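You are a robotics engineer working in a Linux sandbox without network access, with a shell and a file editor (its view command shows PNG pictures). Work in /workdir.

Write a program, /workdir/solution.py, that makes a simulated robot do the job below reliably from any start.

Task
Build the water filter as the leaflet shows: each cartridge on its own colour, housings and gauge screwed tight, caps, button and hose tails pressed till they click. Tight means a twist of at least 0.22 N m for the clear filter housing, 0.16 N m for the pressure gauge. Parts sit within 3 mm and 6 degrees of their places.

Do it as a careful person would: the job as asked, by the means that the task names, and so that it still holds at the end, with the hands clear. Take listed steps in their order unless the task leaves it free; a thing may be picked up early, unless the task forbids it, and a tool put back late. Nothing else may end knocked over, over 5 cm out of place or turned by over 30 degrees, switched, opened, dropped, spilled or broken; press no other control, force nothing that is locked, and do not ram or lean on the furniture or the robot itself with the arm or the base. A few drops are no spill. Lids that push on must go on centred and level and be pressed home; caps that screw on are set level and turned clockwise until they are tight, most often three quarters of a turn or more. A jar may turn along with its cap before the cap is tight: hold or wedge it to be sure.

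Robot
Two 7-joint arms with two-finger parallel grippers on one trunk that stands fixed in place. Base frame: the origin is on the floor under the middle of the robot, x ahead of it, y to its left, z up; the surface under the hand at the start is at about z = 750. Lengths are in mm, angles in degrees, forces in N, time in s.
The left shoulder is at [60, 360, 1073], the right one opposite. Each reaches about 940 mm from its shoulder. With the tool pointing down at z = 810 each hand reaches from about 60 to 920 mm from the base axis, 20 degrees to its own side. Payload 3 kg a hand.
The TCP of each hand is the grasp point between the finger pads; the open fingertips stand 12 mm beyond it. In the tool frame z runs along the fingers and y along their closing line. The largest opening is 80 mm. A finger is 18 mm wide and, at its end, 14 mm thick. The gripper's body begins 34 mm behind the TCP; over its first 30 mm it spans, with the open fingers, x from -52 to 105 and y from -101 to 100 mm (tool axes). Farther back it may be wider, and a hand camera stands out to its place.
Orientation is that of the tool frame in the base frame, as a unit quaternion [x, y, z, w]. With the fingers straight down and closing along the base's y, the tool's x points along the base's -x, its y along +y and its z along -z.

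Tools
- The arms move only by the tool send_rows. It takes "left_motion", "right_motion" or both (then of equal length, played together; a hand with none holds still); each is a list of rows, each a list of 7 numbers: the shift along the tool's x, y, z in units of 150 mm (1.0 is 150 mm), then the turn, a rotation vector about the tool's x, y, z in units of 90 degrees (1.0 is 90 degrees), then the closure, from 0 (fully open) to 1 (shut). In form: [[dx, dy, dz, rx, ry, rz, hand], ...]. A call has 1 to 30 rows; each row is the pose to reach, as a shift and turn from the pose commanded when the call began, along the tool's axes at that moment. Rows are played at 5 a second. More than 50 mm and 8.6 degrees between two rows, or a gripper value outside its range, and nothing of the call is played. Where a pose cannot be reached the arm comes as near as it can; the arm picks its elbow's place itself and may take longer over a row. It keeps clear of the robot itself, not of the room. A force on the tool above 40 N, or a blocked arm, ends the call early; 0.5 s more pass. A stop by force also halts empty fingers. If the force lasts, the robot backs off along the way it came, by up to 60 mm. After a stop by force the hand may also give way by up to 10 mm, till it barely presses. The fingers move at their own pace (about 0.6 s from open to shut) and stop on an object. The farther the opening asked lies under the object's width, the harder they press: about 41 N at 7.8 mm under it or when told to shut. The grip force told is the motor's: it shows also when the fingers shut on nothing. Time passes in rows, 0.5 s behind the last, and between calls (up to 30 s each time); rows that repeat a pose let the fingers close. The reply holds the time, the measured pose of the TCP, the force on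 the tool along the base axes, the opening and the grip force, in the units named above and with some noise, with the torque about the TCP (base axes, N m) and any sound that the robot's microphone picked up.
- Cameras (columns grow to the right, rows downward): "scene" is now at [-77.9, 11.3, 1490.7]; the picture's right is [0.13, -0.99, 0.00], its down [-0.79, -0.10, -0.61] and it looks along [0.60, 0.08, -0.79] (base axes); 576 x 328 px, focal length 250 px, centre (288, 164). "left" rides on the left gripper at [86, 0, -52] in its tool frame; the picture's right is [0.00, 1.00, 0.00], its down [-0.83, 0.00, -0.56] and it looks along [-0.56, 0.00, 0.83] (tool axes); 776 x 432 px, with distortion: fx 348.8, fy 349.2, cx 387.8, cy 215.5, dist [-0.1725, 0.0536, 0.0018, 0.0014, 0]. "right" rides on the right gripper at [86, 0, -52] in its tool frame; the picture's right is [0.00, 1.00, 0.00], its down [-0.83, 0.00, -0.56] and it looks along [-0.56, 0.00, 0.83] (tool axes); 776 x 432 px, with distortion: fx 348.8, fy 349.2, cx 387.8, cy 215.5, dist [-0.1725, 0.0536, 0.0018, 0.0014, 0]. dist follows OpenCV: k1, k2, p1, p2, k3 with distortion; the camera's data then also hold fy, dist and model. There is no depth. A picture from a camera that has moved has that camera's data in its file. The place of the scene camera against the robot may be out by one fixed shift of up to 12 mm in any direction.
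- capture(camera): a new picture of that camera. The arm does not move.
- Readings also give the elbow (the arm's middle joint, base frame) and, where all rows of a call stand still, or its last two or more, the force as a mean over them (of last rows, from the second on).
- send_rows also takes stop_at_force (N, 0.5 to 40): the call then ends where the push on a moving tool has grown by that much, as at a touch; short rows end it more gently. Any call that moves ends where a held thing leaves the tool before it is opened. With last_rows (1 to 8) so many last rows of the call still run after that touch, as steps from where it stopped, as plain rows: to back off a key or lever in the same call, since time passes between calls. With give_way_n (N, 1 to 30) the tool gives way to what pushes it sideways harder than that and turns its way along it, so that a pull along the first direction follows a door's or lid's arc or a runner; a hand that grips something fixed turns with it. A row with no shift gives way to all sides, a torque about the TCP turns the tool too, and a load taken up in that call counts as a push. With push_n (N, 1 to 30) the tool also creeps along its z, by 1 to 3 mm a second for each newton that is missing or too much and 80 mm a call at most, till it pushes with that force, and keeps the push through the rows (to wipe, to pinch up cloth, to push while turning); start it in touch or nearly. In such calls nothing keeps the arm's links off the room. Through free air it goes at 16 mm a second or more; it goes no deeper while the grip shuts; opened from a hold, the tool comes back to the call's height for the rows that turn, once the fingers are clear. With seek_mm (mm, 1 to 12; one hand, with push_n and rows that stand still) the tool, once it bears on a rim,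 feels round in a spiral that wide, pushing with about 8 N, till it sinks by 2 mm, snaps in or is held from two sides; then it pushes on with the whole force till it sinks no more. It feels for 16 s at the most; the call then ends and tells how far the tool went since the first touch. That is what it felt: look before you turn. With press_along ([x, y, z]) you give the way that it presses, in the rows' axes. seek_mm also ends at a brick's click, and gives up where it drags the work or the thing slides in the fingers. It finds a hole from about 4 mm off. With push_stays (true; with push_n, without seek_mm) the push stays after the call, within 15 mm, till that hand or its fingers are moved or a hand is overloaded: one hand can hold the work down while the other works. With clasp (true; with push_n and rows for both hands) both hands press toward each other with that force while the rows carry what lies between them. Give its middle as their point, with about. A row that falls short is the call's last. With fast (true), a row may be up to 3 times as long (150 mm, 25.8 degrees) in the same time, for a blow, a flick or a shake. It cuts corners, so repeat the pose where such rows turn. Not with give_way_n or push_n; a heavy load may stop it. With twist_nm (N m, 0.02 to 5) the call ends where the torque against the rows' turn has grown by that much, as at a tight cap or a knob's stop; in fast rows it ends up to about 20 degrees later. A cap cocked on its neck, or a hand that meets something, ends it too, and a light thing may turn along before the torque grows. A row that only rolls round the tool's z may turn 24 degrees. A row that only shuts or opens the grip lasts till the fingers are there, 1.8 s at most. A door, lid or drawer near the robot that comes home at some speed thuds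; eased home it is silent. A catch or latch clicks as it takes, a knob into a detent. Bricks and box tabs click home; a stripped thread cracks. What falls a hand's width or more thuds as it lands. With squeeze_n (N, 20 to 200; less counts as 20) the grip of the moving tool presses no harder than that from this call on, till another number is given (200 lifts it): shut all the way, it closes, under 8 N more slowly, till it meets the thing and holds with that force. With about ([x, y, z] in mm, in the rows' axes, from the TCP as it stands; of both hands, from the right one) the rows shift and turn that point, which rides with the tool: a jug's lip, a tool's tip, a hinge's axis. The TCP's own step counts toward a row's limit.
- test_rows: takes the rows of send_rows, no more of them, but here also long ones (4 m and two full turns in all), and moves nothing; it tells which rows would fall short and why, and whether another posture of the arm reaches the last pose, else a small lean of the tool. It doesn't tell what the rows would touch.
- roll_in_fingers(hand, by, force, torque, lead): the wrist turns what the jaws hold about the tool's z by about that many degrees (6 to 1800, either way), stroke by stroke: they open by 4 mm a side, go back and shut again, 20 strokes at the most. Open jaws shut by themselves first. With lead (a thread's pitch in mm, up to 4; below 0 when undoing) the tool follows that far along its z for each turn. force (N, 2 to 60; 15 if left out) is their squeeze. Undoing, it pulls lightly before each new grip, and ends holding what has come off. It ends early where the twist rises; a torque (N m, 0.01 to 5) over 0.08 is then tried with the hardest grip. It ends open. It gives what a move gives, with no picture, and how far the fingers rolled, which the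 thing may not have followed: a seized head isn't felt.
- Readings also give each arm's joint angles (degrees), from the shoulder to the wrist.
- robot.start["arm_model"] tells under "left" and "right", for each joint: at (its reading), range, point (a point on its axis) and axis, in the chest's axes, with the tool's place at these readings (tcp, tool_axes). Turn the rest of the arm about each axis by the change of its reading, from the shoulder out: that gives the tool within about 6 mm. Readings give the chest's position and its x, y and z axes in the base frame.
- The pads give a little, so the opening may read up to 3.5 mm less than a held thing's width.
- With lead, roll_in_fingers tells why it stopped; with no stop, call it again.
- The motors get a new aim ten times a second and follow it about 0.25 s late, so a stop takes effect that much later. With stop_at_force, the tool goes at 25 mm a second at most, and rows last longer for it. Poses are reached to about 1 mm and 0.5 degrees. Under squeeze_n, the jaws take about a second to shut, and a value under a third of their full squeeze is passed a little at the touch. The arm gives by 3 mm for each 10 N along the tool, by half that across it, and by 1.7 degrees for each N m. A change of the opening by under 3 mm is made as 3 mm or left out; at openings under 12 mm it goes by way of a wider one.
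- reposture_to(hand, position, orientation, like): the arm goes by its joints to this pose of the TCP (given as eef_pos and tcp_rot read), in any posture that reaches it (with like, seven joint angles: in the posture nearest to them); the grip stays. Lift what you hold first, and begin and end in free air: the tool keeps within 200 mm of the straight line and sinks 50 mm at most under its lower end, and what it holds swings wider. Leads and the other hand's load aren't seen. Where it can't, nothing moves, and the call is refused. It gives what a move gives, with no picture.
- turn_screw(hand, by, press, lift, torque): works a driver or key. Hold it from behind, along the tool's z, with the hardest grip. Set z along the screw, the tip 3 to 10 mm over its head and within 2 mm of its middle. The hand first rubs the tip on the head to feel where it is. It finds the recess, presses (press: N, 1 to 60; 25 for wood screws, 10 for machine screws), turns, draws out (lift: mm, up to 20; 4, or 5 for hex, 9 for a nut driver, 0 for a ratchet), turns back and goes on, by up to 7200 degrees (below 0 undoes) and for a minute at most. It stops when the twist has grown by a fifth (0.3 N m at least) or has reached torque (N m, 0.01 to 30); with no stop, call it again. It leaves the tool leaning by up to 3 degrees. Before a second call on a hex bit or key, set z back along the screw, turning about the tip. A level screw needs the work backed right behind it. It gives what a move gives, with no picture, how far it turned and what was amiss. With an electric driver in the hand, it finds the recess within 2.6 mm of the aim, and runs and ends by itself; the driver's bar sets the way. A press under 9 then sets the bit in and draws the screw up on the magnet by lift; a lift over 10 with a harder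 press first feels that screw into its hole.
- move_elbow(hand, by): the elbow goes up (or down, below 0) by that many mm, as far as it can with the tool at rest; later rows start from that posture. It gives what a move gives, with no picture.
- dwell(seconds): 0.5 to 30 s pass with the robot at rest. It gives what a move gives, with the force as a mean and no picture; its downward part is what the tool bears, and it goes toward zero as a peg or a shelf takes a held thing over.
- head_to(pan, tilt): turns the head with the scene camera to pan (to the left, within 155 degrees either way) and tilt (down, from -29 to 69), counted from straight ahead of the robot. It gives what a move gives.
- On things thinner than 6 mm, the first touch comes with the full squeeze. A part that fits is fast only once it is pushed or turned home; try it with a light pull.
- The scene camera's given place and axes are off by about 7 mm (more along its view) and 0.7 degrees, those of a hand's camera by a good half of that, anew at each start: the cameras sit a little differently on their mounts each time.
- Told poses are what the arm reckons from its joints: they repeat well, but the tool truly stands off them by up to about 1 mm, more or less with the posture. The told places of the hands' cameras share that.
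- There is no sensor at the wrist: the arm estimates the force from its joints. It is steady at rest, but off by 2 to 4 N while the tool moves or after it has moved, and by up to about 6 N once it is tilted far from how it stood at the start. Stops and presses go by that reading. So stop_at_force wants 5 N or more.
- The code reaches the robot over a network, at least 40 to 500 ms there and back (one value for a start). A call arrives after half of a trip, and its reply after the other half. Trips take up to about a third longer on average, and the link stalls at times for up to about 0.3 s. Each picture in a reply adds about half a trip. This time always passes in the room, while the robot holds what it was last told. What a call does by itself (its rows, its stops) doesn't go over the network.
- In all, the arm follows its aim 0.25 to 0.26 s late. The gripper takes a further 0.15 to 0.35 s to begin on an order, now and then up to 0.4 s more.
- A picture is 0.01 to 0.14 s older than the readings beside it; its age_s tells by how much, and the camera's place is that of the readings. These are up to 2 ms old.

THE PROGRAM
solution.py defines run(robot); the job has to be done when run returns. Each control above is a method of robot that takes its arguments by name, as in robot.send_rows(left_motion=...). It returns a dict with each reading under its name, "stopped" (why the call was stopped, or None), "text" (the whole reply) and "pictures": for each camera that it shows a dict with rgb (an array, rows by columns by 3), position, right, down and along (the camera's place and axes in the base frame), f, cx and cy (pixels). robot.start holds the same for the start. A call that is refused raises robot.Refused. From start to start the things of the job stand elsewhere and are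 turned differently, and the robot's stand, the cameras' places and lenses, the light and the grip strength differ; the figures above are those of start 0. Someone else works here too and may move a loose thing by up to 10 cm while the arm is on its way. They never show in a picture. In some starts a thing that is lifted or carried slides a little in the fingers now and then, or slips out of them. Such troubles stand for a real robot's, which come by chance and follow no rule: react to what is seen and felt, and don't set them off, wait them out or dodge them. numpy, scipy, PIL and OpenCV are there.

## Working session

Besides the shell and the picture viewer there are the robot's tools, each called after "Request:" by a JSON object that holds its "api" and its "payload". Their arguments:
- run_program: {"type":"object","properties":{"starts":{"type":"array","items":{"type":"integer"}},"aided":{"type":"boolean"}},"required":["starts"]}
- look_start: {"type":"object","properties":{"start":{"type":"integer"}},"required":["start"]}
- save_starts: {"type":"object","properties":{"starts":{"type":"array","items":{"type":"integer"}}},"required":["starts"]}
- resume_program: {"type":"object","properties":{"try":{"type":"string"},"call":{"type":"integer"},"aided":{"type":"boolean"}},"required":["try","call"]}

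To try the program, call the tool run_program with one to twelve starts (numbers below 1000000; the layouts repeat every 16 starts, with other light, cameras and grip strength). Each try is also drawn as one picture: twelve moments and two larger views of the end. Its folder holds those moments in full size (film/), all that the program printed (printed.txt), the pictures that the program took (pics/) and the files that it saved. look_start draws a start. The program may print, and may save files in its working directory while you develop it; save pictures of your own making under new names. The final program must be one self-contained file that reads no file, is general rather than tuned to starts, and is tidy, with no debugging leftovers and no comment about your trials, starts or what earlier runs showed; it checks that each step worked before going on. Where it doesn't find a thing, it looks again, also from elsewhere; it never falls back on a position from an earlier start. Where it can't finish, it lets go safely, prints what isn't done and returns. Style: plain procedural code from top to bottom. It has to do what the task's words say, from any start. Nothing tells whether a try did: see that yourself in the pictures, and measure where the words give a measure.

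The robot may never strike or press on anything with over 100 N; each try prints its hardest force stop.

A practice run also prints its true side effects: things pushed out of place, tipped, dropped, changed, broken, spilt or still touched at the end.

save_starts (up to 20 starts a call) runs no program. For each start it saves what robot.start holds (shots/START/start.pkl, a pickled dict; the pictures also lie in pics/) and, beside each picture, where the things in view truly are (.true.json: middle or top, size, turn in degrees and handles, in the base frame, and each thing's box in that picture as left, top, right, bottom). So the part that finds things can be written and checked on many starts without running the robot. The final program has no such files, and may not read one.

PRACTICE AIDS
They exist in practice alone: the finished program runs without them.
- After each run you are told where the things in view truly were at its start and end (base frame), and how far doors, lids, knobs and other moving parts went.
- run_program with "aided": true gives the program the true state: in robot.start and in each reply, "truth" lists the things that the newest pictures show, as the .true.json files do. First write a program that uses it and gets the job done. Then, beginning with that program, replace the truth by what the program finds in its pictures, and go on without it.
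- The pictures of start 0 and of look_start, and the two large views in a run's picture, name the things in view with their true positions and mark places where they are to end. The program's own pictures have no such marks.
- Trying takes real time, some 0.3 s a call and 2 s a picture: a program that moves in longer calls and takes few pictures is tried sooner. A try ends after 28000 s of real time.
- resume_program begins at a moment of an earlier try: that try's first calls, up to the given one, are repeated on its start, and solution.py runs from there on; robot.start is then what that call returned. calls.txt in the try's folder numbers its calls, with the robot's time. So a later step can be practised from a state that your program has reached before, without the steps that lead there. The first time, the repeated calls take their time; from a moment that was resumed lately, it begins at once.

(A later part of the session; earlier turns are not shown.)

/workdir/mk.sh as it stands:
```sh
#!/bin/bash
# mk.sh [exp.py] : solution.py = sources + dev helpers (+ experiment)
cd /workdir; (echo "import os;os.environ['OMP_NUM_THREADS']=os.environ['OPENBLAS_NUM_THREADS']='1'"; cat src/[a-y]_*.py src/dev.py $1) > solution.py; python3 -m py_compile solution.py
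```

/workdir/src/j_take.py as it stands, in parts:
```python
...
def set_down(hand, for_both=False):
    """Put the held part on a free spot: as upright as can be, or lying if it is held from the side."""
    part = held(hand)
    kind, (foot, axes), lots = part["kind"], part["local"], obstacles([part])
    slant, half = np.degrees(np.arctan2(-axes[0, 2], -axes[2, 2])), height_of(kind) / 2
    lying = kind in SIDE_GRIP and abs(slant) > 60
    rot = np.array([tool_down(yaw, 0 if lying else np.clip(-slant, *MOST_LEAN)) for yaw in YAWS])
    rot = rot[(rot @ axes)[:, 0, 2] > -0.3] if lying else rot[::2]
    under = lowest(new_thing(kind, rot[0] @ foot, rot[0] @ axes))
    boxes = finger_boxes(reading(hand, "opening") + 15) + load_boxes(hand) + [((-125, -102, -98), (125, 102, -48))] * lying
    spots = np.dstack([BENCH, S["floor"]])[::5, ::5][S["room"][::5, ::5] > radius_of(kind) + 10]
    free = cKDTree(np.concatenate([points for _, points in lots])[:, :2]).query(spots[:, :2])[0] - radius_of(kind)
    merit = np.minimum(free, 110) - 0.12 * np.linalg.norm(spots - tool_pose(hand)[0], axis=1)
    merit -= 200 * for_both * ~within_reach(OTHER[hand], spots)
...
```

```bash
cd /workdir && cat src/k_mount.py src/l_run.py src/dev.py
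```

```text
# ---------------------------------------------------------------- mounting parts

# Heights of a part's foot over the base's bottom: seated, surely entered on its seat, and clear of all under it.
SEATS = {"button": (30.5, 36.5, 72), "tail": (30.5, 36.5, 72), "gauge": (30.5, 37.7, 72), "ring": (30.3, 45, 90),
         "cap": (145, 149.5, 180), "housing": (35, 47.5, 175), **{colour: (46, 62.5, 92) for colour in COLOURS}}
CLICKS = ("button", "tail", "cap")
# Threads: pitch (mm), the usual turn till tight (degrees), and the twist to end with (N m).
THREADS = {"gauge": (1.25, 1450, 0.28), "housing": (3.0, 1080, 0.34)}


def seat_line():
    """The line on which this step's part goes home: its point at the level of the base's bottom, and its direction."""
    kind, place = S["step"]
    follow()
    if kind == "cap":
        cartridge = things_of(place)[0]
        return cartridge["p"] - cartridge["rot"][:, 2] * BOSS_TOP, cartridge["rot"][:, 2]
    return S["base"]["p"] + S["base"]["rot"] @ (*{**PEGS, **BOSSES}[place], 0), S["base"]["rot"][:, 2]


def foot_height(part):
    point, axis = seat_line()
    return float((part["p"] - point) @ axis)


def seat_taken():
    """The part, not yet fast, that has entered on this step's seat."""
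    kind, (point, axis) = S["step"][0], seat_line()
    (seat, entered, _), slack = SEATS[kind], 4 * (kind == "ring")
    return next((part for part in things_of(kind) if part["on"] != "base" and seat - 8 < foot_height(part) < entered + 2 + slack
                 and np.linalg.norm(np.cross(part["p"] - point, axis)) < 4 + slack and tilt_of(part) < 30), None)


def put_home(part, higher=0.0):
    point, axis = seat_line()
    part.update(p=point + axis * (SEATS[part["kind"]][0] + higher), rot=swing(UP, axis))


def see_on_seat(part, views):
    """Fit a part on this step's seat, at home, higher up or, if it is a ring, hanging aslant. Tells whether it is there."""
    kind, axis = part["kind"], seat_line()[1]
    put_home(part)
    starts = [(part["p"] + axis * z, part["rot"]) for z in np.arange(5, SEATS[kind][1] - SEATS[kind][0] + 2, 5)]
    starts += [(part["p"] + axis * 8, turn(heading(yaw), 17) @ part["rot"]) for yaw in YAWS[::4] if kind == "ring"]
    return refit(part, views, (0.8, 0.8, 2, 3, 3, 0.1), starts=starts, least=0.3, reaches=(6, 4, 3, 2))


def find_on_seat(views):
    part = new_thing(S["step"][0], np.zeros(3), np.eye(3))
    put_home(part)
    if see_on_seat(part, best_views(part, views)):
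        S["things"].append(part)


def over_seat(local, height, rot):
    """The tool's pose, near this attitude, that holds a part on its seat's line at this height."""
    point, axis = seat_line()
    rot = swing(rot @ local[1][:, 2], axis) @ rot
    return point + axis * height - rot @ local[0], rot


def mounting(hand):
    """The cheapest attitude for this hand at the seat. For a thread it is the start of a stroke of so many degrees."""
    kind = S["step"][0]
    local, (seat, _, clear) = held(hand)["local"] if held(hand) else (UP * END_GRIP[kind][1], DOWN), SEATS[kind]
    p, rot = (np.array(column) for column in zip(*(over_seat(local, seat + 14 * (kind == "ring"), tool_down(yaw)) for yaw in YAWS)))
    cost, blocker = rate(hand, p, rot, [], obstacles([held(hand), seat_taken()]), clear - seat)
    plans = []
    for steps in (9, 7, 5, 3) if kind in THREADS else (0,):
        for first in range(len(YAWS)):
            worst = max(range(first - steps, first + 1), key=lambda k: cost[k])
            effort = angle_of(rot[first] @ tool_pose(hand)[1].T) / 120 + (30 / steps if steps else 0)
            plans.append(dict(hand=hand, cost=cost[worst] + effort, blocker=blocker[worst], rot=tool_down(YAWS[first]), stroke=15.0 * steps))
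    return min(plans, key=lambda plan: plan["cost"])


def sight(hand):
    """Look where the seat is and how the part sits in the fingers."""
    (kind, place), view = S["step"], look(hand)
    if not refit(S["base"], [view], (3, 3, 0.3, 0.2, 0.2, 1.5), least=0.3, reaches=(12, 8, 5, 3, 2)):
        raise Trouble("the base is not where it was")
    follow()
    if kind == "cap":
        refit(things_of(place)[0], [view], (1, 1, 0.3, 0.7, 0.7, 0.1))
        attach(things_of(place)[0], "base")
    if held(hand):
        check_hold(hand, view, (0.7, 0.7, 1, 3, 3, 0.3) if kind == "ring" else (0.7, 0.3, 1.5, 0.2, 1.5, 0.2))
    return view


def push(hand, force, **options):
    send(hand, [aimed_pose(hand)] * 5, push_n=force, **options)


def lay_ring(hand, rot):
    """Drop the held ring round its boss. The inner finger keeps wide of the spigot till the last moment."""
    ring, (_, entered, clear) = held(hand), SEATS["ring"]
    at = lambda height, wide: over_seat((ring["local"][0] * (1, wide, 0) + UP * 15.5, DOWN), height, rot)
    travel(hand, *at(clear, 1.17))
    for pose in ((entered + 7, 1.17), (entered, 1)):
        sight(hand)
        if feel_to(hand, *at(*pose)) > 3:
            raise Trouble("the ring meets something on its way down")
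    note_height(ring)  #DEV


def engage(hand, rot):
    """Bring the held part over its seat and onto it. If it lands on the rim, feel for the way in."""
    part = held(hand)
    seat, entered, clear = SEATS[part["kind"]]
    travel(hand, *over_seat(part["local"], clear, rot))
    sight(hand)
    if feel_to(hand, *over_seat(part["local"], entered + 9, rot)) > 8:
        raise Trouble(f"the {part['kind']} meets something on its way down")
    for _ in range(3):
        sight(hand)
        feel_to(hand, *over_seat(part["local"], seat, rot), step=2)
        note_height(part)  #DEV
        if foot_height(part) > entered:
            push(hand, 9, seek_mm=4)
            note_height(part)  #DEV
        if foot_height(part) <= entered or S["clicked"]:
            return
        back_off(hand, 10)
    raise Trouble(f"the {part['kind']} does not go onto its seat")


def press(hand):
    """Press the held part home, harder and harder till it clicks; a cartridge has no click."""
    part = held(hand)
    for force in (9, 15, 22, 30):
        push(hand, force)
        note_height(part)  #DEV
        if S["clicked"] or part["kind"] in COLOURS and foot_height(part) < SEATS[part["kind"]][0] + 2:
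            return


def turned(pose, point, axis, degrees):
    """The pose turned clockwise about a line."""
    spin = turn(axis, -degrees)
    return point + spin @ (pose[0] - point), spin @ pose[1]


def screw(hand, rot, stroke):
    """Turn the held part down its thread stroke by stroke, then tighten it in small steps to a measured twist."""
    part, (point, axis) = held(hand), seat_line()
    kind = part["kind"]
    (pitch, usual, tight), (width, height), seat = THREADS[kind], END_GRIP[kind], SEATS[kind][0]
    level, total, snug = min(foot_height(part), seat + pitch * usual / 360), 0.0, False
    twist = lambda: reading(hand, "ft_torque") @ axis
    while total < 1.7 * usual:
        start, free = aimed_pose(hand), twist()
        if snug:
            for angle in np.arange(3, min(stroke, 46), 3):
                send(hand, [turned((start[0] - 2 * axis, start[1]), point, axis, angle)])
                if twist() - free > tight + 0.1:
                    break
        else:
            stopped = send(hand, [turned(start, point, axis, angle) for angle in np.arange(7.5, stroke + 1, 7.5)], push_n=6, twist_nm=0.45)
        went, loaded = (rotvec(start[1].T @ tool_pose(hand)[1])[2] + 90) % 360 - 90, twist()
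        total += max(went, 20)
        level = max(level - pitch * went / 360, foot_height(part), seat)
        part["on"] = None
        grip(hand, width + 12)
        say("stroke", kind, "went", went, "total", total, "level", level, foot_height(part), "snug", snug, "twist", loaded - twist(), loaded - free)  #DEV
        if snug and loaded - twist() > tight:
            return
        snug = loaded - twist() > 0.1 if snug else stopped
        send_rows(hand, [((0, 0, -4), (0, 0, -angle), width + 12) for angle in np.linspace(0, went, int(abs(went) / 23) + 2)])
        move(hand, *over_seat((UP * height, DOWN), level, rot))
        put_home(part, level - seat)
        seize(hand, part, width)
    raise Trouble(f"the {kind} does not get tight")


def seated(part):
    """Whether the part, as it was last seen, sits at its place."""
    point, axis = seat_line()
    say("seated", part["kind"], part["p"] - point - axis * SEATS[part["kind"]][0], angle_between(part["rot"][:, 2], axis))  #DEV
    return np.linalg.norm(part["p"] - point - axis * SEATS[part["kind"]][0]) < 3 and angle_between(part["rot"][:, 2], axis) < 6


def flatten_ring(hand, ring):
    """Press a ring that hangs on its boss down with both fingertips."""
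    point, axis = seat_line()
    slope = (ring["rot"][:, 2] - axis) * (1, 1, 0)
    rots = np.array([tool_down(yaw) for yaw in YAWS])
    p = np.tile(point + axis * (SLAB + 17.5), (len(rots), 1))
    cost = rate(hand, p, rots, [], obstacles([ring]))[0] - 20 * np.abs(rots[:, :, 1] @ unit(slope)) + angle_of(rots @ tool_pose(hand)[1].T) / 90
    S["gap"][hand] = 47.5
    travel(hand, p[0] + UP * 40, rots[cost.argmin()])
    feel_to(hand, p[0], rots[cost.argmin()], step=3)
    back_off(hand, HOVER)


def fasten(part, plan):
    """Bring a part that is on its seat home, take the hand away and check the result."""
    hand, kind = plan["hand"], part["kind"]
    if kind in THREADS:
        screw(hand, plan["rot"], plan["stroke"])
        back_off(hand, HOVER)
    elif held(hand):
        if kind != "ring":
            press(hand)
        let_go(hand)
    if kind in CLICKS:
        if not S["clicked"]:
            raise Trouble(f"the {kind} does not click")
    else:
        for attempt in range(3):
            if not see_on_seat(part, [sight(hand)]):
                forget(part)
                raise Trouble(f"the {kind} is not seen on its seat")
            if seated(part):
                break
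            if kind != "ring" or attempt == 2:
                raise Trouble(f"the {kind} does not sit at its place")
            flatten_ring(hand, part)
    if kind not in COLOURS:
        put_home(part)
    attach(part, "base")


def mount(hand):
    """Mount the held part."""
    part, plan = held(hand), mounting(hand)
    if plan["cost"] >= BLOCKED:
        raise Trouble(f"the hand has no room at the seat of the {part['kind']}")
    park(OTHER[hand])
    S["clicked"] = False
    (lay_ring if part["kind"] == "ring" else engage)(hand, plan["rot"])
    fasten(part, plan)


def finish(part, plan):
    """Take a new hold of a part that is already on its seat, and bring it home."""
    hand, (width, height) = plan["hand"], END_GRIP[part["kind"]]
    park(OTHER[hand])
    S["gap"][hand] = width + 15
    at = lambda higher: over_seat((UP * height, DOWN), max(foot_height(part), SEATS[part["kind"]][0]) + higher, plan["rot"])
    travel(hand, *at(HOVER))
    if part["kind"] != "ring":
        see_on_seat(part, [sight(hand)])
        if feel_to(hand, *at(0)) > 4:
            raise Trouble(f"the fingers do not get down beside the {part['kind']}")
        seize(hand, part, width)
    fasten(part, plan)


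# ---------------------------------------------------------------- the job

# The leaflet's steps in their order: the kind of part and its place on the base.
STEPS = ([("button", "button"), ("tail", "in"), ("tail", "out"), ("gauge", "gauge")] + [("ring", colour) for colour in COLOURS]
         + [(colour, colour) for colour in COLOURS] + [(kind, colour) for kind in ("cap", "housing") for colour in COLOURS])


def next_move(kind, mounts):
    """The plan for the next part to take: one of this kind, or a thing that is in its way."""
    best, afterwards = min(mounts.values(), key=lambda plan: plan["cost"]), {}
    detour = best["cost"] + 30
    for hand in HANDS:
        afterwards.update({(hand, "end"): min(mounts[hand]["cost"], detour), (hand, "other"): detour + 10,
                           (hand, "side"): 5 + min(mounts[OTHER[hand]]["cost"], detour)})
    plan = min((best_grasp(part, afterwards) for part in things_of(kind) if not part["on"]), key=lambda plan: plan["cost"])
    plan["mount"] = plan["use"] != "other" and mounts[plan["hand"] if plan["use"] == "end" else OTHER[plan["hand"]]]["cost"] <= detour
    plan["blocker"] = best["blocker"] or plan["blocker"]
    for _ in range(3):
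        if plan["blocker"] and plan["cost"] < np.inf:
            plan = dict(best_grasp(plan["blocker"], {(hand, "other"): 10 for hand in HANDS}), mount=False)
    if plan["blocker"] or plan["cost"] == np.inf:
        raise Trouble(f"no hand can get at the {plan['part']['kind']}")
    return plan


def free_hands():
    """Leave a held part on its seat if it has entered there, else put it on the bench, and get the hands clear."""
    for hand in (S["busy"], OTHER[S["busy"]]):
        if held(hand) and reading(hand, "opening") < 2:
            forget(held(hand))
        p, rot = aimed_pose(hand)
        if held(hand) and held(hand) is seat_taken():
            let_go(hand)
        elif p[2] < (900 if held(hand) else 1100):
            pull_free(hand, line((p, rot), (p + 50 * (UP if held(hand) else -rot[:, 2]), rot), 5))
    for hand in HANDS:
        if held(hand):
            park(OTHER[hand])
            check_hold(hand, look(hand), (1.5, 0.5, 2, 0.5, 5, 0.5))
            set_down(hand)


def recover():
    """After trouble: get the hands free, and look round where it happened."""
    spot, S["spot"] = tool_pose(S["busy"])[0] if S["spot"] is None else S["spot"], None
    free_hands()
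    look_round(spot)


def install(kind):
    """Do one step of the leaflet, clearing the way, standing the part up and starting again as often as need be."""
    trouble, failures = None, 0
    for _ in range(20):
        try:
            if trouble:
                trouble = None
                recover()
            if not things_of("base") or all(part["on"] for part in things_of(kind)):
                take_stock(overview(20 * failures), BENCH)
            if not things_of("base") or all(part["on"] for part in things_of(kind)):
                raise Trouble(f"the {kind if things_of('base') else 'base'} is not to be seen")
            mounts = {hand: mounting(hand) for hand in HANDS}
            best = min(mounts.values(), key=lambda plan: plan["cost"])
            if seat_taken() and best["cost"] < BLOCKED:
                say(f"PLAN #{DEV['n']} finish", S["step"])  #DEV
                return finish(seat_taken(), best)
            plan = next_move(kind, mounts)
            note_plan(plan)  #DEV
            if pick(plan):
                hand = hand_over(plan["hand"]) if plan["use"] == "side" else plan["hand"]
                if plan["mount"]:
                    return mount(hand)
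                set_down(hand, for_both=plan["part"]["kind"] == kind)
        except Trouble as error:
            trouble, failures = error, failures + 1
            note_trouble(error)  #DEV
            if failures > 7:
                raise
    raise Trouble(f"the {kind} could not be brought to its seat")


def wind_up():
    """Put down what is still held and take both hands clear."""
    try:
        if any(held(hand) for hand in HANDS):
            free_hands()
        for hand in (S["busy"], OTHER[S["busy"]]):
            park(hand)
    except Trouble as trouble:
        print(f"The hands could not be taken clear: {trouble}.")


def run(robot):
    begin(robot)
    left = list(STEPS)
    try:
        first_survey()
        while left:
            S["step"] = left[0]
            install(left[0][0])
            left.pop(0)
        print("The water filter is built.")
    except Trouble as trouble:
        print(f"Stopped because {trouble}. Not done:", ", ".join(f"{kind} ({place})" for kind, place in left))
    wind_up()

# ---- development helpers (not in the final file)
import time, pickle, os, traceback
DEV = dict(n=0, log=None, pics=[], t0=time.time(), truth=[], cpu=0)
def say(*a):
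    if DEV["log"] is None: DEV["log"] = open("log.txt", "w")
    print(*[np.round(x, 1).tolist() if isinstance(x, np.ndarray) else round(float(x), 2) if isinstance(x, float) else x for x in a], file=DEV["log"], flush=True)
def trace_call(name, arguments, r):
    DEV["n"] += 1
    if name == "capture":
        h = arguments["camera"]; DEV["truth"] = r.get("truth") or []
        pic = dict(r["pictures"][h]); pic["rgb"] = cv2.imencode(".png", pic["rgb"], [cv2.IMWRITE_PNG_COMPRESSION, 1])[1]
        os.makedirs("cap", exist_ok=True)
        pickle.dump(dict(n=DEV["n"], cam=h, pic=pic, truth=r.get("truth"), r={k: v for k, v in S["reading"].items() if k not in ("pictures", "text", "truth", "arm_model")},
                         S={k: S.get(k) for k in ("things", "base", "fix", "gain", "mount", "leaflet", "fixtures", "gap", "arms", "chest", "step", "lost", "failed")}), open(f"cap/{DEV['n']}.pkl", "wb"))
        say(f"#{DEV['n']} capture {h}"); return
    extra = [l for l in r["text"].split("\n") if not l.startswith(("left_", "right_", "clock", "chest", "head", "right joints", "left joints", "stops so far", "stopped in row"))]
    hs = [h for h in HANDS if arguments.get("hand") == h or h + "_motion" in arguments]
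    opt = {k: v for k, v in arguments.items() if k not in ("left_motion", "right_motion", "hand", "position", "orientation", "like")}
    s = f"#{DEV['n']} {name[:3]} t={r.get('clock')} rt={time.time()-DEV['t0']:.0f} " + " ".join(f"{k[:5]}={v}" for k, v in opt.items())
    for h in hs:
        if h + "_eef_pos" in r: s += f" {h[0].upper()}{len(arguments.get(h+'_motion',''))} {r[h+'_eef_pos']} F{r[h+'_force']} T{r[h+'_ft_torque'][2]} o{r[h+'_opening']} q3={r[h+'_joint angles'][2]:.0f} q7={r[h+'_joint angles'][6]:.0f}"
    say(s.replace(", ", " "), "STOP " + r["stopped"].replace("the commanded pose", "cp").replace("the force on the tool", "F").replace(" (the readings are from after the stop)", "").replace("stopped in ", "")[:110] if r["stopped"] else "", *extra)
TRUE_NAMES = {"base": "filter base", "ring": "sealing ring", "white": "white sed", "black": "black carbon", "orange": "orange resin", "tail": "hose tail", "button": "button", "gauge": "gauge", "cap": "end cap", "housing": "housing"}
def true_error(thing):
    c = [t for t in DEV["truth"] if TRUE_NAMES.get(thing["kind"], "?") in t["name"]]
    if not c: return ""
    m = thing["p"] + thing["rot"][:, 2] * {"base": 33, "gauge": 14.5, "cap": 7, "button": 8.5}.get(thing["kind"], height_of(thing["kind"]) / 2)
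    t = min(c, key=lambda t: np.linalg.norm(m - t["centre"]))
    return f"ERR{(m - t['centre']).round(1).tolist()} tilt {tilt_of(thing):.0f}/{t.get('tilt')}".replace(", ", " ")
def note_fit(thing, before, tries):
    say("  fit", thing["kind"], thing["on"] or "", f"{thing['score']:.2f}/{thing['evidence']:.0f}", "moved", thing["p"] - before[0], f"{angle_between(thing['rot'][:,2], before[1][:,2]):.1f}d",
        *([f"{t['evidence']:.0f}" for t in tries] if len(tries) > 1 else []), true_error(thing))
def note_stock():
    say("STOCK", "; ".join(f"{t['kind']}{middle(t).round().astype(int).tolist()}t{tilt_of(t):.0f}s{t.get('score',0):.2f}".replace(", ", " ") for t in S["things"] if not t["on"] and t["kind"] != "pin"),
        "MISSING", {k: n - len(things_of(k)) for k, n in WANTED.items() if n != len(things_of(k))})
def note_height(part):
    say("  height", part["kind"], foot_height(part), "aside", part["p"] - seat_line()[0] - seat_line()[1] * foot_height(part), "clicked", S["clicked"])
def note_plan(plan):
    kind, place = S["step"]
    say(f"PLAN #{DEV['n']} t={S['reading']['clock']} {kind}>{place}:", plan["hand"], plan["use"], plan["part"]["kind"], middle(plan["part"]).round(), f"tilt {tilt_of(plan['part']):.0f} cost {plan['cost']:.0f}", "mount" if plan["mount"] else "STAGE")
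def note_trouble(error):
    say(f"TROUBLE #{DEV['n']}", error)
_run = run
ONLY = {}
def run(robot):
    cv2.setNumThreads(1)
    pickle.dump({k: v for k, v in robot.start.items() if k not in ("text", "pictures")}, open("start.pkl", "wb"))
    k = int(os.getcwd().split("start")[-1].split("_")[0]) if "start" in os.getcwd() else -1
    if k in ONLY: STEPS[:] = [s for s in STEPS if any(s[0] == w or (w == "cart" and s[0] in COLOURS) for w in ONLY[k].split())]
    try: _run(robot)
    except Exception: say("CRASH", traceback.format_exc()); print("CRASH")
    if "room" in S: pickle.dump({k: S[k] for k in ("room", "floor")}, open("maps.pkl", "wb"))
    say("END", S["reading"]["clock"], "cpu", time.process_time())
```

```bash
cd /workdir && sed -i 's/    lying = kind in SIDE_GRIP and abs(slant) > 60/    lying = kind in SIDE_GRIP and bool(abs(slant) > 60)/' src/j_take.py && ./mk.sh && nproc && cat t18.py && (time python3 t18.py 96 97 98 100 102 103 109 111 51 53 56 57 58 59 60 62 | cut -c1-420)
```

```text
2
# kinematic dry run of the planner on saved layouts
from ld import *
import ld
G=vars(ld)
def dry(run):
    V,T,d=loadt(run);H=survey_of(run,V);out=[]
    for t in S['things']: t['on']=None
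    S.update(base=things_of('base')[0],busy='left',clicked=False,spot=None,fixtures=[],failed=[],lost=set(),step=None)
    for t in S['things']:
        if t['kind']!='pin': settle(t,best_views(t,H))
    map_bench(H)
    R={};st=dict(rows=0,calls=0,)
    def put(h,p,rot,q):
        R[h+'_eef_pos']=p;R[h+'_tcp_rot']=Rotation.from_matrix(rot).as_quat();R[h+'_joint angles']=q;R[h+'_force']=np.zeros(3);R[h+'_ft_torque']=np.zeros(3)
    for h in HANDS:
        p=np.array([300,520*SIDE[h],1120.]);put(h,p,DOWN,postures(h,p,DOWN)[0][0]);R[h+'_opening']=80
    S['reading']=R;S['aim']={}
    def call(name,**a):
        st['calls']+=1
        if name=='reposture_to':
            out.append('J');put(a['hand'],np.array(a['position']),Rotation.from_quat(a['orientation']).as_matrix(),np.array(a['like']));return dict(stopped=None)
        h=[h for h in HANDS if h+'_motion' in a][0];p0,r0=tool_pose(h);q=reading(h,'joint angles');last=(p0,r0)
        assert len(a[h+'_motion'])<=30
        for row in a[h+'_motion']:
            st['rows']+=1;p=p0+r0@np.array(row[:3])*150;r=r0@from_rotvec(np.array(row[3:6])*90)
            assert np.linalg.norm(p-last[0])<50 and (angle_of(r@last[1].T)<8.6 or abs(row[3])+abs(row[4])==0),(np.linalg.norm(p-last[0]),angle_of(r@last[1].T));last=(p,r)
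            
            if st['rows']%2 and row is not a[h+'_motion'][-1]: continue
            q,room=inverse(h,p,r,q,rounds=10);q=q[0];ok=np.linalg.norm(forward(h,q)[0][0]-p)<3 and angle_of(forward(h,q)[1][0]@r.T)<2;room=np.array([1 if ok else -1])
        if room[0]<0: out.append(f"SHORT{p.round()}{q.round()}");p,r=[x[0] for x in forward(h,q)[:2]]
        if os.environ.get("V"): print(h,len(a[h+"_motion"]),p.round(),q.round(),room.round())
        put(h,p,r,q);R[h+'_opening']=max(S['gap'][h],R.get('w'+h,3) if S['gap'][h]==0 else 0);return dict(stopped=None)
    sz=G['seize0']=G.get('seize0',G['seize'])
    def seize(h,part,w,slack=0): R['w'+h]=w; sz(h,part,w)
    def see_on_seat(part,views): put_home(part);return True
    def press(h): S['clicked']=True
    def screw(h,rot,stroke): out.append(f'stroke{stroke:.0f}');held(h)['on']=None
    def note_plan(plan):
        out.append(('\n   ' if not plan['mount'] and 0 else '')+f"{plan['part']['kind']}:{plan['hand'][0].upper()}{plan['use'][0]}{plan['cost']:.0f}"+('' if plan['mount'] else '*'))
    def nt(e): out.append(f'TROUBLE({e})'); raise KeyError
    nop=lambda *a,**k:True
    G.update(call=call,look=lambda h:follow(),confirm=nop,check_hold=nop,refit=nop,sight=nop,seize=seize,see_on_seat=see_on_seat,screw=screw,press=press,say=nop,note_plan=note_plan,note_trouble=nt,note_height=nop)
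    t0=time.process_time()
    for kind,place in STEPS:
        if all(t['on'] for t in things_of(kind)): out.append('no-'+kind);continue
        try: S['step']=(kind,place);install(kind)
        except (KeyError,Trouble):
            for h in HANDS:
                if held(h): forget(held(h))
            if kind in COLOURS: break
    print(int(run.split('t')[-1])%16,' '.join(out),st,f'cpu {time.process_time()-t0:.0f}',flush=True)
if __name__=='__main__':
    runs=sum([NEW if a=='new' else OLD if a=='old' else [r for r in NEW+OLD if r.endswith('t'+a)] for a in sys.argv[1:]],[])
    if len(runs)==1: dry(runs[0])
    else: pmap(dry,runs)
1 button:Le3 tail:Ls7 tail:Lo53* tail:Rs7 gauge:Re5 stroke135 ring:Re6 ring:Re6 ring:Re7 white:Le1 black:Le0 orange:Le1 cap:Re1 cap:Re0 cap:Ro45* cap:Re1 housing:Ls10 stroke135 housing:Ls10 stroke135 housing:Rs19 stroke135 {'rows': 2429, 'calls': 229} cpu 54
0 housing:Rs11* button:Re7 tail:Rs20 tail:Ro45* tail:Ls9 gauge:Ro61* gauge:Re9 stroke75 ring:Re6 ring:Re6 ring:Re11 white:Le6 black:Le0 orange:Le0 cap:Re1 cap:Re2 cap:Re7 housing:Le4 stroke135 housing:Ls10 stroke135 housing:Rs11 stroke135 {'rows': 2531, 'calls': 241} cpu 58
2 button:Le8 tail:Ls9 tail:Rs11 gauge:Le9 stroke135 ring:Re7 ring:Re7 ring:Le12 white:Le0 black:Le0 orange:Le0 cap:Re1 cap:Re1 cap:Lo56* cap:Le3 housing:Rs12 stroke135 housing:Ls13 stroke135 housing:Ls10 stroke135 {'rows': 2295, 'calls': 216} cpu 53
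4 button:Re14 tail:Lo59* tail:Rs11 orange:Le0* tail:Ro61* tail:Ls8 gauge:Re5 stroke135 ring:Re6 ring:Re6 ring:Re9 white:Ls8 housing:Ls9* black:Ls16 orange:Re0 cap:Re0 cap:Re0 cap:Re6 housing:Re4 stroke135 housing:Rs13 stroke135 housing:Ls14 stroke135 {'rows': 2881, 'calls': 266} cpu 71
6 button:Lo44* button:Re1 tail:Ls11 white:Le2* tail:Ls9 gauge:Le5 stroke135 ring:Le10 ring:Re7 ring:Re6 white:Le1 black:Le0 orange:Le0 cap:Le0 cap:Re1 cap:Re1 housing:Le4 stroke135 housing:Rs14 stroke135 housing:Ls14 stroke135 {'rows': 2333, 'calls': 223} cpu 57
7 housing:Ls7* button:Lo53* button:Le3 tail:Ro53* tail:Rs9 tail:Lo83* tail:Ls12 gauge:Re3 stroke135 ring:Re6 ring:Re7 ring:Le12 white:Le0 black:Le0 orange:Le0 cap:Re1 cap:Re2 cap:Re4 housing:Re4 stroke135 housing:Ls19 stroke135 housing:Ls20 stroke135 {'rows': 2618, 'calls': 248} cpu 65
13 button:Le4 tail:Rs12 housing:Rs10* tail:Rs21 gauge:Le7 stroke135 ring:Re7 J ring:Re9 ring:Le13 J white:Re5 black:Ls7 J orange:Le3 cap:Re1 cap:Re3 cap:Le8 housing:Le3 stroke135 housing:Rs12 J stroke135 housing:Ls14 stroke135 {'rows': 2659, 'calls': 241} cpu 58
15 button:Re1 tail:Ls10 housing:Rs11* housing:Le2* tail:Ls8 gauge:Re7 stroke135 ring:Re6 ring:Re7 ring:Re13 white:Re0 black:Le1 J orange:Le0 cap:Re1 cap:Re1 cap:Le5 housing:Le3 stroke135 housing:Le3 stroke135 housing:Ls11 stroke135 {'rows': 2229, 'calls': 217} cpu 51
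3 button:Re12 tail:Ro56* tail:Rs7 orange:Le1* tail:Lo48* tail:Rs6 gauge:Le6 stroke135 ring:Re8 J ring:Re6 ring:Re11 white:Le1 black:Le0 orange:Le0 cap:Re1 cap:Re1 cap:Le4 housing:Ls10 stroke135 housing:Ls10 stroke135 housing:Ls21 stroke135 {'rows': 2554, 'calls': 240} cpu 57
5 button:Le0 tail:Rs13 tail:Ro54* tail:Rs6 gauge:Le6 stroke135 ring:Re7 ring:Re8 ring:Le12 white:Le2 black:Le0 orange:Re6 cap:Re0 cap:Le3 cap:Ro46* cap:Re0 housing:Ls15 stroke135 housing:Ls20 stroke135 housing:Rs15 stroke135 {'rows': 2562, 'calls': 237} cpu 57
8 button:Le1 tail:Rs31 white:Le2* tail:Ls6 black:Le1* gauge:Le9 stroke135 ring:Re7 ring:Re6 ring:Re11 white:Le1 black:Le0 orange:Le8 cap:Re1 cap:Re10 cap:Lo45* cap:Le2 housing:Ls10 stroke135 housing:Ls10 stroke135 housing:Rs13 stroke135 {'rows': 2520, 'calls': 238} cpu 63
9 white:Re5* button:Re4 housing:Le1* tail:Ls9 orange:Re5* tail:Rs21 gauge:Le6 stroke135 ring:Re7 ring:Re6 ring:Re9 white:Re0 black:Le1 orange:Re1 cap:Re0 cap:Re0 cap:Ro43* cap:Re1 housing:Le4 stroke135 housing:Ls17 stroke135 housing:Ls24 stroke135 {'rows': 2481, 'calls': 241} cpu 69
10 button:Le3 tail:Ls12 tail:Rs22 gauge:Re6 stroke135 ring:Re7 ring:Re6 ring:Re6 white:Ls8 black:Le1 orange:Le0 cap:Le0 cap:Re1 cap:Ro42* cap:Re0 housing:Rs27 stroke135 housing:Ls9 stroke135 housing:Ls10 stroke135 {'rows': 2341, 'calls': 224} cpu 61
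11 button:Le3 tail:Lo49* tail:Ls7 tail:Lo61* tail:Ls9 gauge:Re4 stroke135 ring:Re6 ring:Re6 ring:Re11 white:Re2 black:Le1 orange:Le0 cap:Re1 cap:Re1 cap:Le4 housing:Ls10 stroke135 housing:Rs13 stroke135 housing:Ls15 stroke135 {'rows': 2321, 'calls': 223} cpu 67
12 housing:Ls6* button:Lo55* button:Re6 tail:Rs15 orange:Le1* tail:Lo51* tail:Rs10 gauge:Le7 stroke135 ring:Re7 ring:Re6 ring:Re11 white:Le1 black:Le0 orange:Le0 cap:Re1 cap:Re4 cap:Le4 housing:Re5 stroke135 housing:Rs10 stroke135 housing:Ls10 stroke135 {'rows': 2657, 'calls': 248} cpu 71
14 button:Le0 tail:Rs9 tail:Lo52* tail:Ls7 gauge:Re21 stroke135 ring:Re6 ring:Re8 ring:Le11 white:Le3 black:Le0 orange:Re5 cap:Re0 cap:Le4 cap:Lo62* cap:Le2 housing:Ls12 stroke135 housing:Ls14 stroke135 housing:Rs15 stroke135 {'rows': 2359, 'calls': 229} cpu 61
real	9m13.315s
user	17m2.663s
sys	0m5.549s
```

View /workdir/start0/pics/000_scene.png

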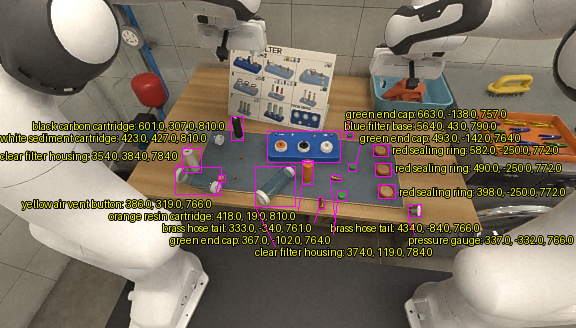

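```bash
cd /workdir && sed -i 's/^ONLY = {}/ONLY = {146: "ring cart cap housing", 148: "cart housing", 154: "cart cap housing", 149: "ring cart cap", 145: "button tail gauge", 151: "button tail ring"}/' src/dev.py && ./mk.sh
```

```text
(no output)
```

Request:
{"api": "run_program", "payload": {"starts": [145,146,148,149,151,154], "aided": true}}

```text
start 145: the program ran to its end; ended at 547 s after 203 calls; force stops 0; side effects: none; picture: runs/019_start145/film.png
truly, at the start (base frame, mm): blue filter base middle [698.0, 3.0, 789.0], turned 87.0 degrees; red sealing ring middle [486.0, -343.0, 772.0], turned -91.0 degrees; white sediment cartridge middle [571.0, 193.0, 810.0], turned -9.0 degrees; red sealing ring middle [578.0, -345.0, 772.0], turned -91.0 degrees; black carbon cartridge middle [701.0, 192.0, 810.0], turned 42.0 degrees; red sealing ring middle [670.0, -347.0, 772.0], turned -91.0 degrees; orange resin cartridge middle [449.0, 211.0, 810.0], turned 144.0 degrees; brass hose tail middle [580.0, 72.0, 766.0], turned 59.0 degrees; brass hose tail middle [503.0, 10.0, 766.0], turned 149.0 degrees; yellow air vent button middle [519.0, -194.0, 766.0], turned -16.0 degrees; pressure gauge middle [506.0, -75.0, 772.0], turned 164.0 degrees; green end cap middle [436.0, 78.0, 763.0], turned 64.0 degrees; green end cap middle [586.0, -209.0, 764.0], turned 21.0 degrees; green end cap middle [692.0, -191.0, 764.0], turned -113.0 degrees; clear filter housing middle [470.0, 345.0, 783.0], turned -10.0 degrees; clear filter housing middle [583.0, 326.0, 784.0], turned 104.0 degrees
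truly, at the end (base frame, mm): blue filter base middle [700.0, 2.0, 789.0], turned 87.0 degrees; red sealing ring middle [486.0, -343.0, 772.0], turned -91.0 degrees; white sediment cartridge middle [572.0, 193.0, 810.0], turned -9.0 degrees; red sealing ring middle [578.0, -345.0, 772.0], turned -91.0 degrees; black carbon cartridge middle [702.0, 192.0, 810.0], turned 42.0 degrees; red sealing ring middle [670.0, -347.0, 772.0], turned -91.0 degrees; orange resin cartridge middle [449.0, 211.0, 810.0], turned 144.0 degrees; brass hose tail middle [748.0, 108.0, 803.0], turned -30.0 degrees; brass hose tail middle [738.0, -108.0, 803.0], turned 118.0 degrees; yellow air vent button middle [745.0, 43.0, 794.0], turned -14.0 degrees; pressure gauge middle [741.0, -42.0, 800.0], turned -121.0 degrees; green end cap middle [436.0, 78.0, 762.0], turned 65.0 degrees; green end cap middle [587.0, -209.0, 764.0], turned 21.0 degrees; green end cap middle [692.0, -191.0, 764.0], turned -113.0 degrees; clear filter housing middle [470.0, 345.0, 783.0], turned -10.0 degrees; clear filter housing middle [583.0, 326.0, 784.0], turned 104.0 degrees
The water filter is built.

start 146: the program ran to its end; ended at 936 s after 428 calls; force stops 1, the hardest at 40 N; side effects: none; picture: runs/019_start146/film.png
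truly, at the start (base frame, mm): blue filter base middle [525.0, 12.0, 790.0], turned -91.0 degrees; red sealing ring middle [390.0, -296.0, 772.0], turned -91.0 degrees; white sediment cartridge middle [539.0, 351.0, 810.0], turned -83.0 degrees; red sealing ring middle [482.0, -297.0, 772.0], turned -91.0 degrees; black carbon cartridge middle [653.0, 174.0, 803.0], turned 50.0 degrees; red sealing ring middle [574.0, -298.0, 772.0], turned -91.0 degrees; orange resin cartridge middle [540.0, 202.0, 810.0], turned 25.0 degrees; brass hose tail middle [358.0, 280.0, 766.0], turned 53.0 degrees; brass hose tail middle [417.0, -134.0, 766.0], turned 47.0 degrees; pressure gauge middle [414.0, -57.0, 772.0], turned -146.0 degrees; green end cap middle [336.0, -21.0, 763.0], turned 94.0 degrees; green end cap middle [443.0, -177.0, 764.0], turned 54.0 degrees; green end cap middle [660.0, -205.0, 757.0], turned -16.0 degrees; clear filter housing middle [362.0, 72.0, 784.0], turned 55.0 degrees; clear filter housing middle [455.0, 357.0, 784.0], turned -17.0 degrees; clear filter housing middle [580.0, 422.0, 782.0], turned 143.0 degrees
truly, at the end (base frame, mm): blue filter base middle [525.0, 13.0, 790.0], turned -91.0 degrees; red sealing ring middle [544.0, -72.0, 790.0], turned -88.0 degrees; white sediment cartridge middle [547.0, 98.0, 856.0], turned -82.0 degrees; red sealing ring middle [545.0, 13.0, 790.0], turned -88.0 degrees; black carbon cartridge middle [545.0, 13.0, 856.0], turned 50.0 degrees; red sealing ring middle [545.0, 98.0, 790.0], turned -45.0 degrees; orange resin cartridge middle [545.0, -72.0, 856.0], turned 25.0 degrees; brass hose tail middle [359.0, 280.0, 766.0], turned 53.0 degrees; brass hose tail middle [418.0, -134.0, 766.0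], turned 47.0 degrees; pressure gauge middle [415.0, -57.0, 772.0], turned -146.0 degrees; green end cap middle [545.0, -72.0, 909.0], turned 80.0 degrees; green end cap middle [545.0, 13.0, 909.0], turned 69.0 degrees; clear filter housing middle [546.0, 98.0, 868.0], turned -72.0 degrees; clear filter housing middle [546.0, 13.0, 868.0], turned 108.0 degrees; clear filter housing middle [545.0, -72.0, 868.0], turned 107.0 degrees; clothes peg jaw middle [550.0, -679.0, 860.0], turned to -0.0 degrees (shut 0.0, open 18.0)
truly, parts that move: clothes peg jaw turns from 0 (shut) to 18 (open) degrees: -0 at the start, -0 to -0 on the way, -0 at the end
The water filter is built.

start 148: the program ran to its end; ended at 850 s after 359 calls; force stops 0; side effects: none; picture: runs/019_start148/film.png
truly, at the start (base frame, mm): blue filter base middle [530.0, 110.0, 790.0], turned -90.0 degrees; red sealing ring middle [398.0, -200.0, 772.0], turned -90.0 degrees; white sediment cartridge middle [497.0, 548.0, 766.0], turned -5.0 degrees; red sealing ring middle [490.0, -200.0, 772.0], turned -90.0 degrees; black carbon cartridge middle [703.0, 412.0, 767.0], turned -84.0 degrees; red sealing ring middle [582.0, -200.0, 772.0], turned -90.0 degrees; orange resin cartridge middle [407.0, 9.0, 810.0], turned -169.0 degrees; brass hose tail middle [405.0, 115.0, 766.0], turned 29.0 degrees; brass hose tail middle [461.0, -53.0, 766.0], turned -86.0 degrees; pressure gauge middle [351.0, 78.0, 772.0], turned -135.0 degrees; green end cap middle [413.0, -55.0, 764.0], turned -162.0 degrees; green end cap middle [332.0, -16.0, 757.0], turned 157.0 degrees; green end cap middle [668.0, -181.0, 757.0], turned -5.0 degrees; clear filter housing middle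 [327.0, 614.0, 777.0], turned -79.0 degrees; clear filter housing middle [325.0, 219.0, 781.0], turned -127.0 degrees; clear filter housing middle [597.0, 467.0, 784.0], turned -105.0 degrees
truly, at the end (base frame, mm): blue filter base middle [529.0, 112.0, 790.0], turned -91.0 degrees; red sealing ring middle [399.0, -199.0, 772.0], turned -90.0 degrees; white sediment cartridge middle [552.0, 196.0, 856.0], turned 178.0 degrees; red sealing ring middle [491.0, -199.0, 772.0], turned -90.0 degrees; black carbon cartridge middle [551.0, 112.0, 856.0], turned -129.0 degrees; red sealing ring middle [583.0, -199.0, 772.0], turned -90.0 degrees; orange resin cartridge middle [549.0, 26.0, 856.0], turned -170.0 degrees; brass hose tail middle [461.0, -53.0, 766.0], turned -86.0 degrees; pressure gauge middle [352.0, 79.0, 772.0], turned -135.0 degrees; green end cap middle [414.0, -54.0, 764.0], turned -162.0 degrees; green end cap middle [332.0, -16.0, 757.0], turned 157.0 degrees; green end cap middle [668.0, -181.0, 757.0], turned -5.0 degrees; clear filter housing middle [549.0, 26.0, 868.0], turned -154.0 degrees; clear filter housing middle [550.0, 111.0, 868.0], turned -71.0 degrees; clear filter housing middle [552.0, 196.0, 868.0], turned -163.0 degrees; clothes peg jaw middle [550.0, -579.0, 860.0], turned to -0.0 degrees (shut 0.0, open 18.0)
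truly, parts that move: clothes peg jaw turns from 0 (shut) to 18 (open) degrees: -0 at the start, -0 to -0 on the way, -0 at the end; clothes peg jaw turns from 0 (shut) to 18 (open) degrees: -0 at the start, -0 to -0 on the way, -0 at the end; clothes peg jaw turns from 0 (shut) to 18 (open) degrees: -0 at the start, -0 to -0 on the way, -0 at the end
The water filter is built.

start 149: the program ran to its end; ended at 498 s after 204 calls; force stops 1, the hardest at 40 N; side effects: none; picture: runs/019_start149/film.png
truly, at the start (base frame, mm): blue filter base middle [481.0, 51.0, 790.0], turned -78.0 degrees; red sealing ring middle [353.0, -289.0, 772.0], turned -90.0 degrees; white sediment cartridge middle [450.0, 255.0, 810.0], turned 104.0 degrees; red sealing ring middle [445.0, -290.0, 772.0], turned -90.0 degrees; black carbon cartridge middle [565.0, 258.0, 810.0], turned -7.0 degrees; red sealing ring middle [537.0, -290.0, 772.0], turned -90.0 degrees; orange resin cartridge middle [398.0, 268.0, 810.0], turned -13.0 degrees; brass hose tail middle [330.0, 189.0, 766.0], turned -82.0 degrees; brass hose tail middle [333.0, 117.0, 766.0], turned -98.0 degrees; yellow air vent button middle [330.0, -6.0, 766.0], turned 113.0 degrees; pressure gauge middle [380.0, -151.0, 772.0], turned 86.0 degrees; green end cap middle [329.0, -134.0, 764.0], turned -172.0 degrees; green end cap middle [467.0, -149.0, 764.0], turned 166.0 degrees; green end cap middle [597.0, -200.0, 762.0], turned 164.0 degrees; clear filter housing middle [322.0, 340.0, 784.0], turned 12.0 degrees; clear filter housing middle [431.0, 403.0, 783.0], turned 40.0 degrees
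truly, at the end (base frame, mm): blue filter base middle [481.0, 48.0, 790.0], turned -79.0 degrees; red sealing ring middle [517.0, -31.0, 790.0], turned -91.0 degrees; white sediment cartridge middle [484.0, 136.0, 856.0], turned 105.0 degrees; red sealing ring middle [500.0, 52.0, 790.0], turned -59.0 degrees; black carbon cartridge middle [502.0, 52.0, 856.0], turned -7.0 degrees; red sealing ring middle [484.0, 136.0, 790.0], turned -29.0 degrees; orange resin cartridge middle [517.0, -31.0, 856.0], turned -13.0 degrees; brass hose tail middle [330.0, 189.0, 766.0], turned -82.0 degrees; brass hose tail middle [333.0, 117.0, 766.0], turned -98.0 degrees; yellow air vent button middle [330.0, -6.0, 766.0], turned 113.0 degrees; pressure gauge middle [380.0, -151.0, 772.0], turned 86.0 degrees; green end cap middle [502.0, 52.0, 909.0], turned -172.0 degrees; green end cap middle [484.0, 136.0, 909.0], turned 167.0 degrees; green end cap middle [517.0, -31.0, 909.0], turned -50.0 degrees; clear filter housing middle [322.0, 340.0, 784.0], turned 12.0 degrees; clear filter housing middle [431.0, 403.0, 783.0], turned 40.0 degrees
The water filter is built.

start 151: the program ran to its end; ended at 1134 s after 342 calls; force stops 0; side effects: none; picture: runs/019_start151/film.png
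truly, at the start (base frame, mm): blue filter base middle [530.0, 10.0, 790.0], turned -90.0 degrees; red sealing ring middle [398.0, -300.0, 772.0], turned -90.0 degrees; white sediment cartridge middle [541.0, 197.0, 810.0], turned 154.0 degrees; red sealing ring middle [490.0, -300.0, 772.0], turned -90.0 degrees; black carbon cartridge middle [613.0, 224.0, 810.0], turned -163.0 degrees; red sealing ring middle [582.0, -300.0, 772.0], turned -90.0 degrees; orange resin cartridge middle [503.0, 294.0, 810.0], turned -145.0 degrees; brass hose tail middle [360.0, 256.0, 766.0], turned -177.0 degrees; brass hose tail middle [418.0, 214.0, 766.0], turned -45.0 degrees; yellow air vent button middle [326.0, 83.0, 760.0], turned -84.0 degrees; pressure gauge middle [415.0, -9.0, 772.0], turned 50.0 degrees; green end cap middle [372.0, -96.0, 764.0], turned -49.0 degrees; green end cap middle [508.0, -154.0, 764.0], turned 71.0 degrees; green end cap middle [663.0, -236.0, 757.0], turned 101.0 degrees; clear filter housing middle [396.0, 393.0, 783.0], turned 36.0 degrees; clear filter housing middle [411.0, 79.0, 785.0], turned -152.0 degrees
truly, at the end (base frame, mm): blue filter base middle [530.0, 10.0, 790.0], turned -90.0 degrees; red sealing ring middle [398.0, -300.0, 772.0], turned -90.0 degrees; white sediment cartridge middle [541.0, 197.0, 810.0], turned 154.0 degrees; red sealing ring middle [490.0, -300.0, 772.0], turned -90.0 degrees; black carbon cartridge middle [613.0, 224.0, 810.0], turned -163.0 degrees; red sealing ring middle [582.0, -300.0, 772.0], turned -90.0 degrees; orange resin cartridge middle [503.0, 294.0, 810.0], turned -145.0 degrees; brass hose tail middle [360.0, 255.0, 766.0], turned -132.0 degrees; brass hose tail middle [418.0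, 214.0, 766.0], turned -45.0 degrees; yellow air vent button middle [685.0, -410.0, 758.0], turned 118.0 degrees; pressure gauge middle [415.0, -9.0, 772.0], turned 50.0 degrees; green end cap middle [372.0, -96.0, 764.0], turned -49.0 degrees; green end cap middle [508.0, -154.0, 764.0], turned 71.0 degrees; green end cap middle [663.0, -236.0, 757.0], turned 101.0 degrees; clear filter housing middle [396.0, 394.0, 783.0], turned 36.0 degrees; clear filter housing middle [521.0, -469.0, 826.0], turned 125.0 degrees
Stopped because the button does not go onto its seat. Not done: button (button), tail (in), tail (out), ring (white), ring (black), ring (orange)

start 154: the program ran to its end; ended at 1015 s after 400 calls; force stops 0; side effects: none; picture: runs/019_start154/film.png
truly, at the start (base frame, mm): blue filter base middle [656.0, 37.0, 790.0], turned -92.0 degrees; red sealing ring middle [498.0, -250.0, 772.0], turned -90.0 degrees; white sediment cartridge middle [528.0, 486.0, 766.0], turned 0.0 degrees; red sealing ring middle [590.0, -250.0, 772.0], turned -90.0 degrees; black carbon cartridge middle [730.0, 309.0, 810.0], turned 72.0 degrees; red sealing ring middle [682.0, -250.0, 772.0], turned -90.0 degrees; orange resin cartridge middle [457.0, -14.0, 810.0], turned 32.0 degrees; brass hose tail middle [504.0, 147.0, 766.0], turned -58.0 degrees; brass hose tail middle [432.0, -214.0, 762.0], turned 179.0 degrees; yellow air vent button middle [553.0, 255.0, 766.0], turned 176.0 degrees; pressure gauge middle [467.0, -111.0, 772.0], turned 123.0 degrees; green end cap middle [515.0, 195.0, 764.0], turned -22.0 degrees; green end cap middle [559.0, -142.0, 764.0], turned 92.0 degrees; green end cap middle [746.0, -160.0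, 761.0], turned 61.0 degrees; clear filter housing middle [477.0, 357.0, 785.0], turned 6.0 degrees; clear filter housing middle [616.0, 339.0, 785.0], turned 16.0 degrees
truly, at the end (base frame, mm): blue filter base middle [658.0, 37.0, 790.0], turned -92.0 degrees; red sealing ring middle [499.0, -250.0, 772.0], turned -90.0 degrees; white sediment cartridge middle [682.0, 122.0, 856.0], turned -90.0 degrees; red sealing ring middle [591.0, -250.0, 772.0], turned -90.0 degrees; black carbon cartridge middle [680.0, 37.0, 856.0], turned 72.0 degrees; red sealing ring middle [683.0, -250.0, 772.0], turned -90.0 degrees; orange resin cartridge middle [677.0, -48.0, 856.0], turned 32.0 degrees; brass hose tail middle [505.0, 148.0, 766.0], turned -58.0 degrees; brass hose tail middle [432.0, -211.0, 761.0], turned 135.0 degrees; pressure gauge middle [468.0, -111.0, 772.0], turned 123.0 degrees; green end cap middle [682.0, 122.0, 909.0], turned -17.0 degrees; green end cap middle [680.0, 37.0, 909.0], turned 92.0 degrees; green end cap middle [677.0, -48.0, 909.0], turned 89.0 degrees; clear filter housing middle [676.0, -48.0, 868.0], turned 121.0 degrees; clear filter housing middle [679.0, 37.0, 868.0], turned 91.0 degrees; clear filter housing middle [682.0, 121.0, 868.0], turned 132.0 degrees
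The water filter is built.
```

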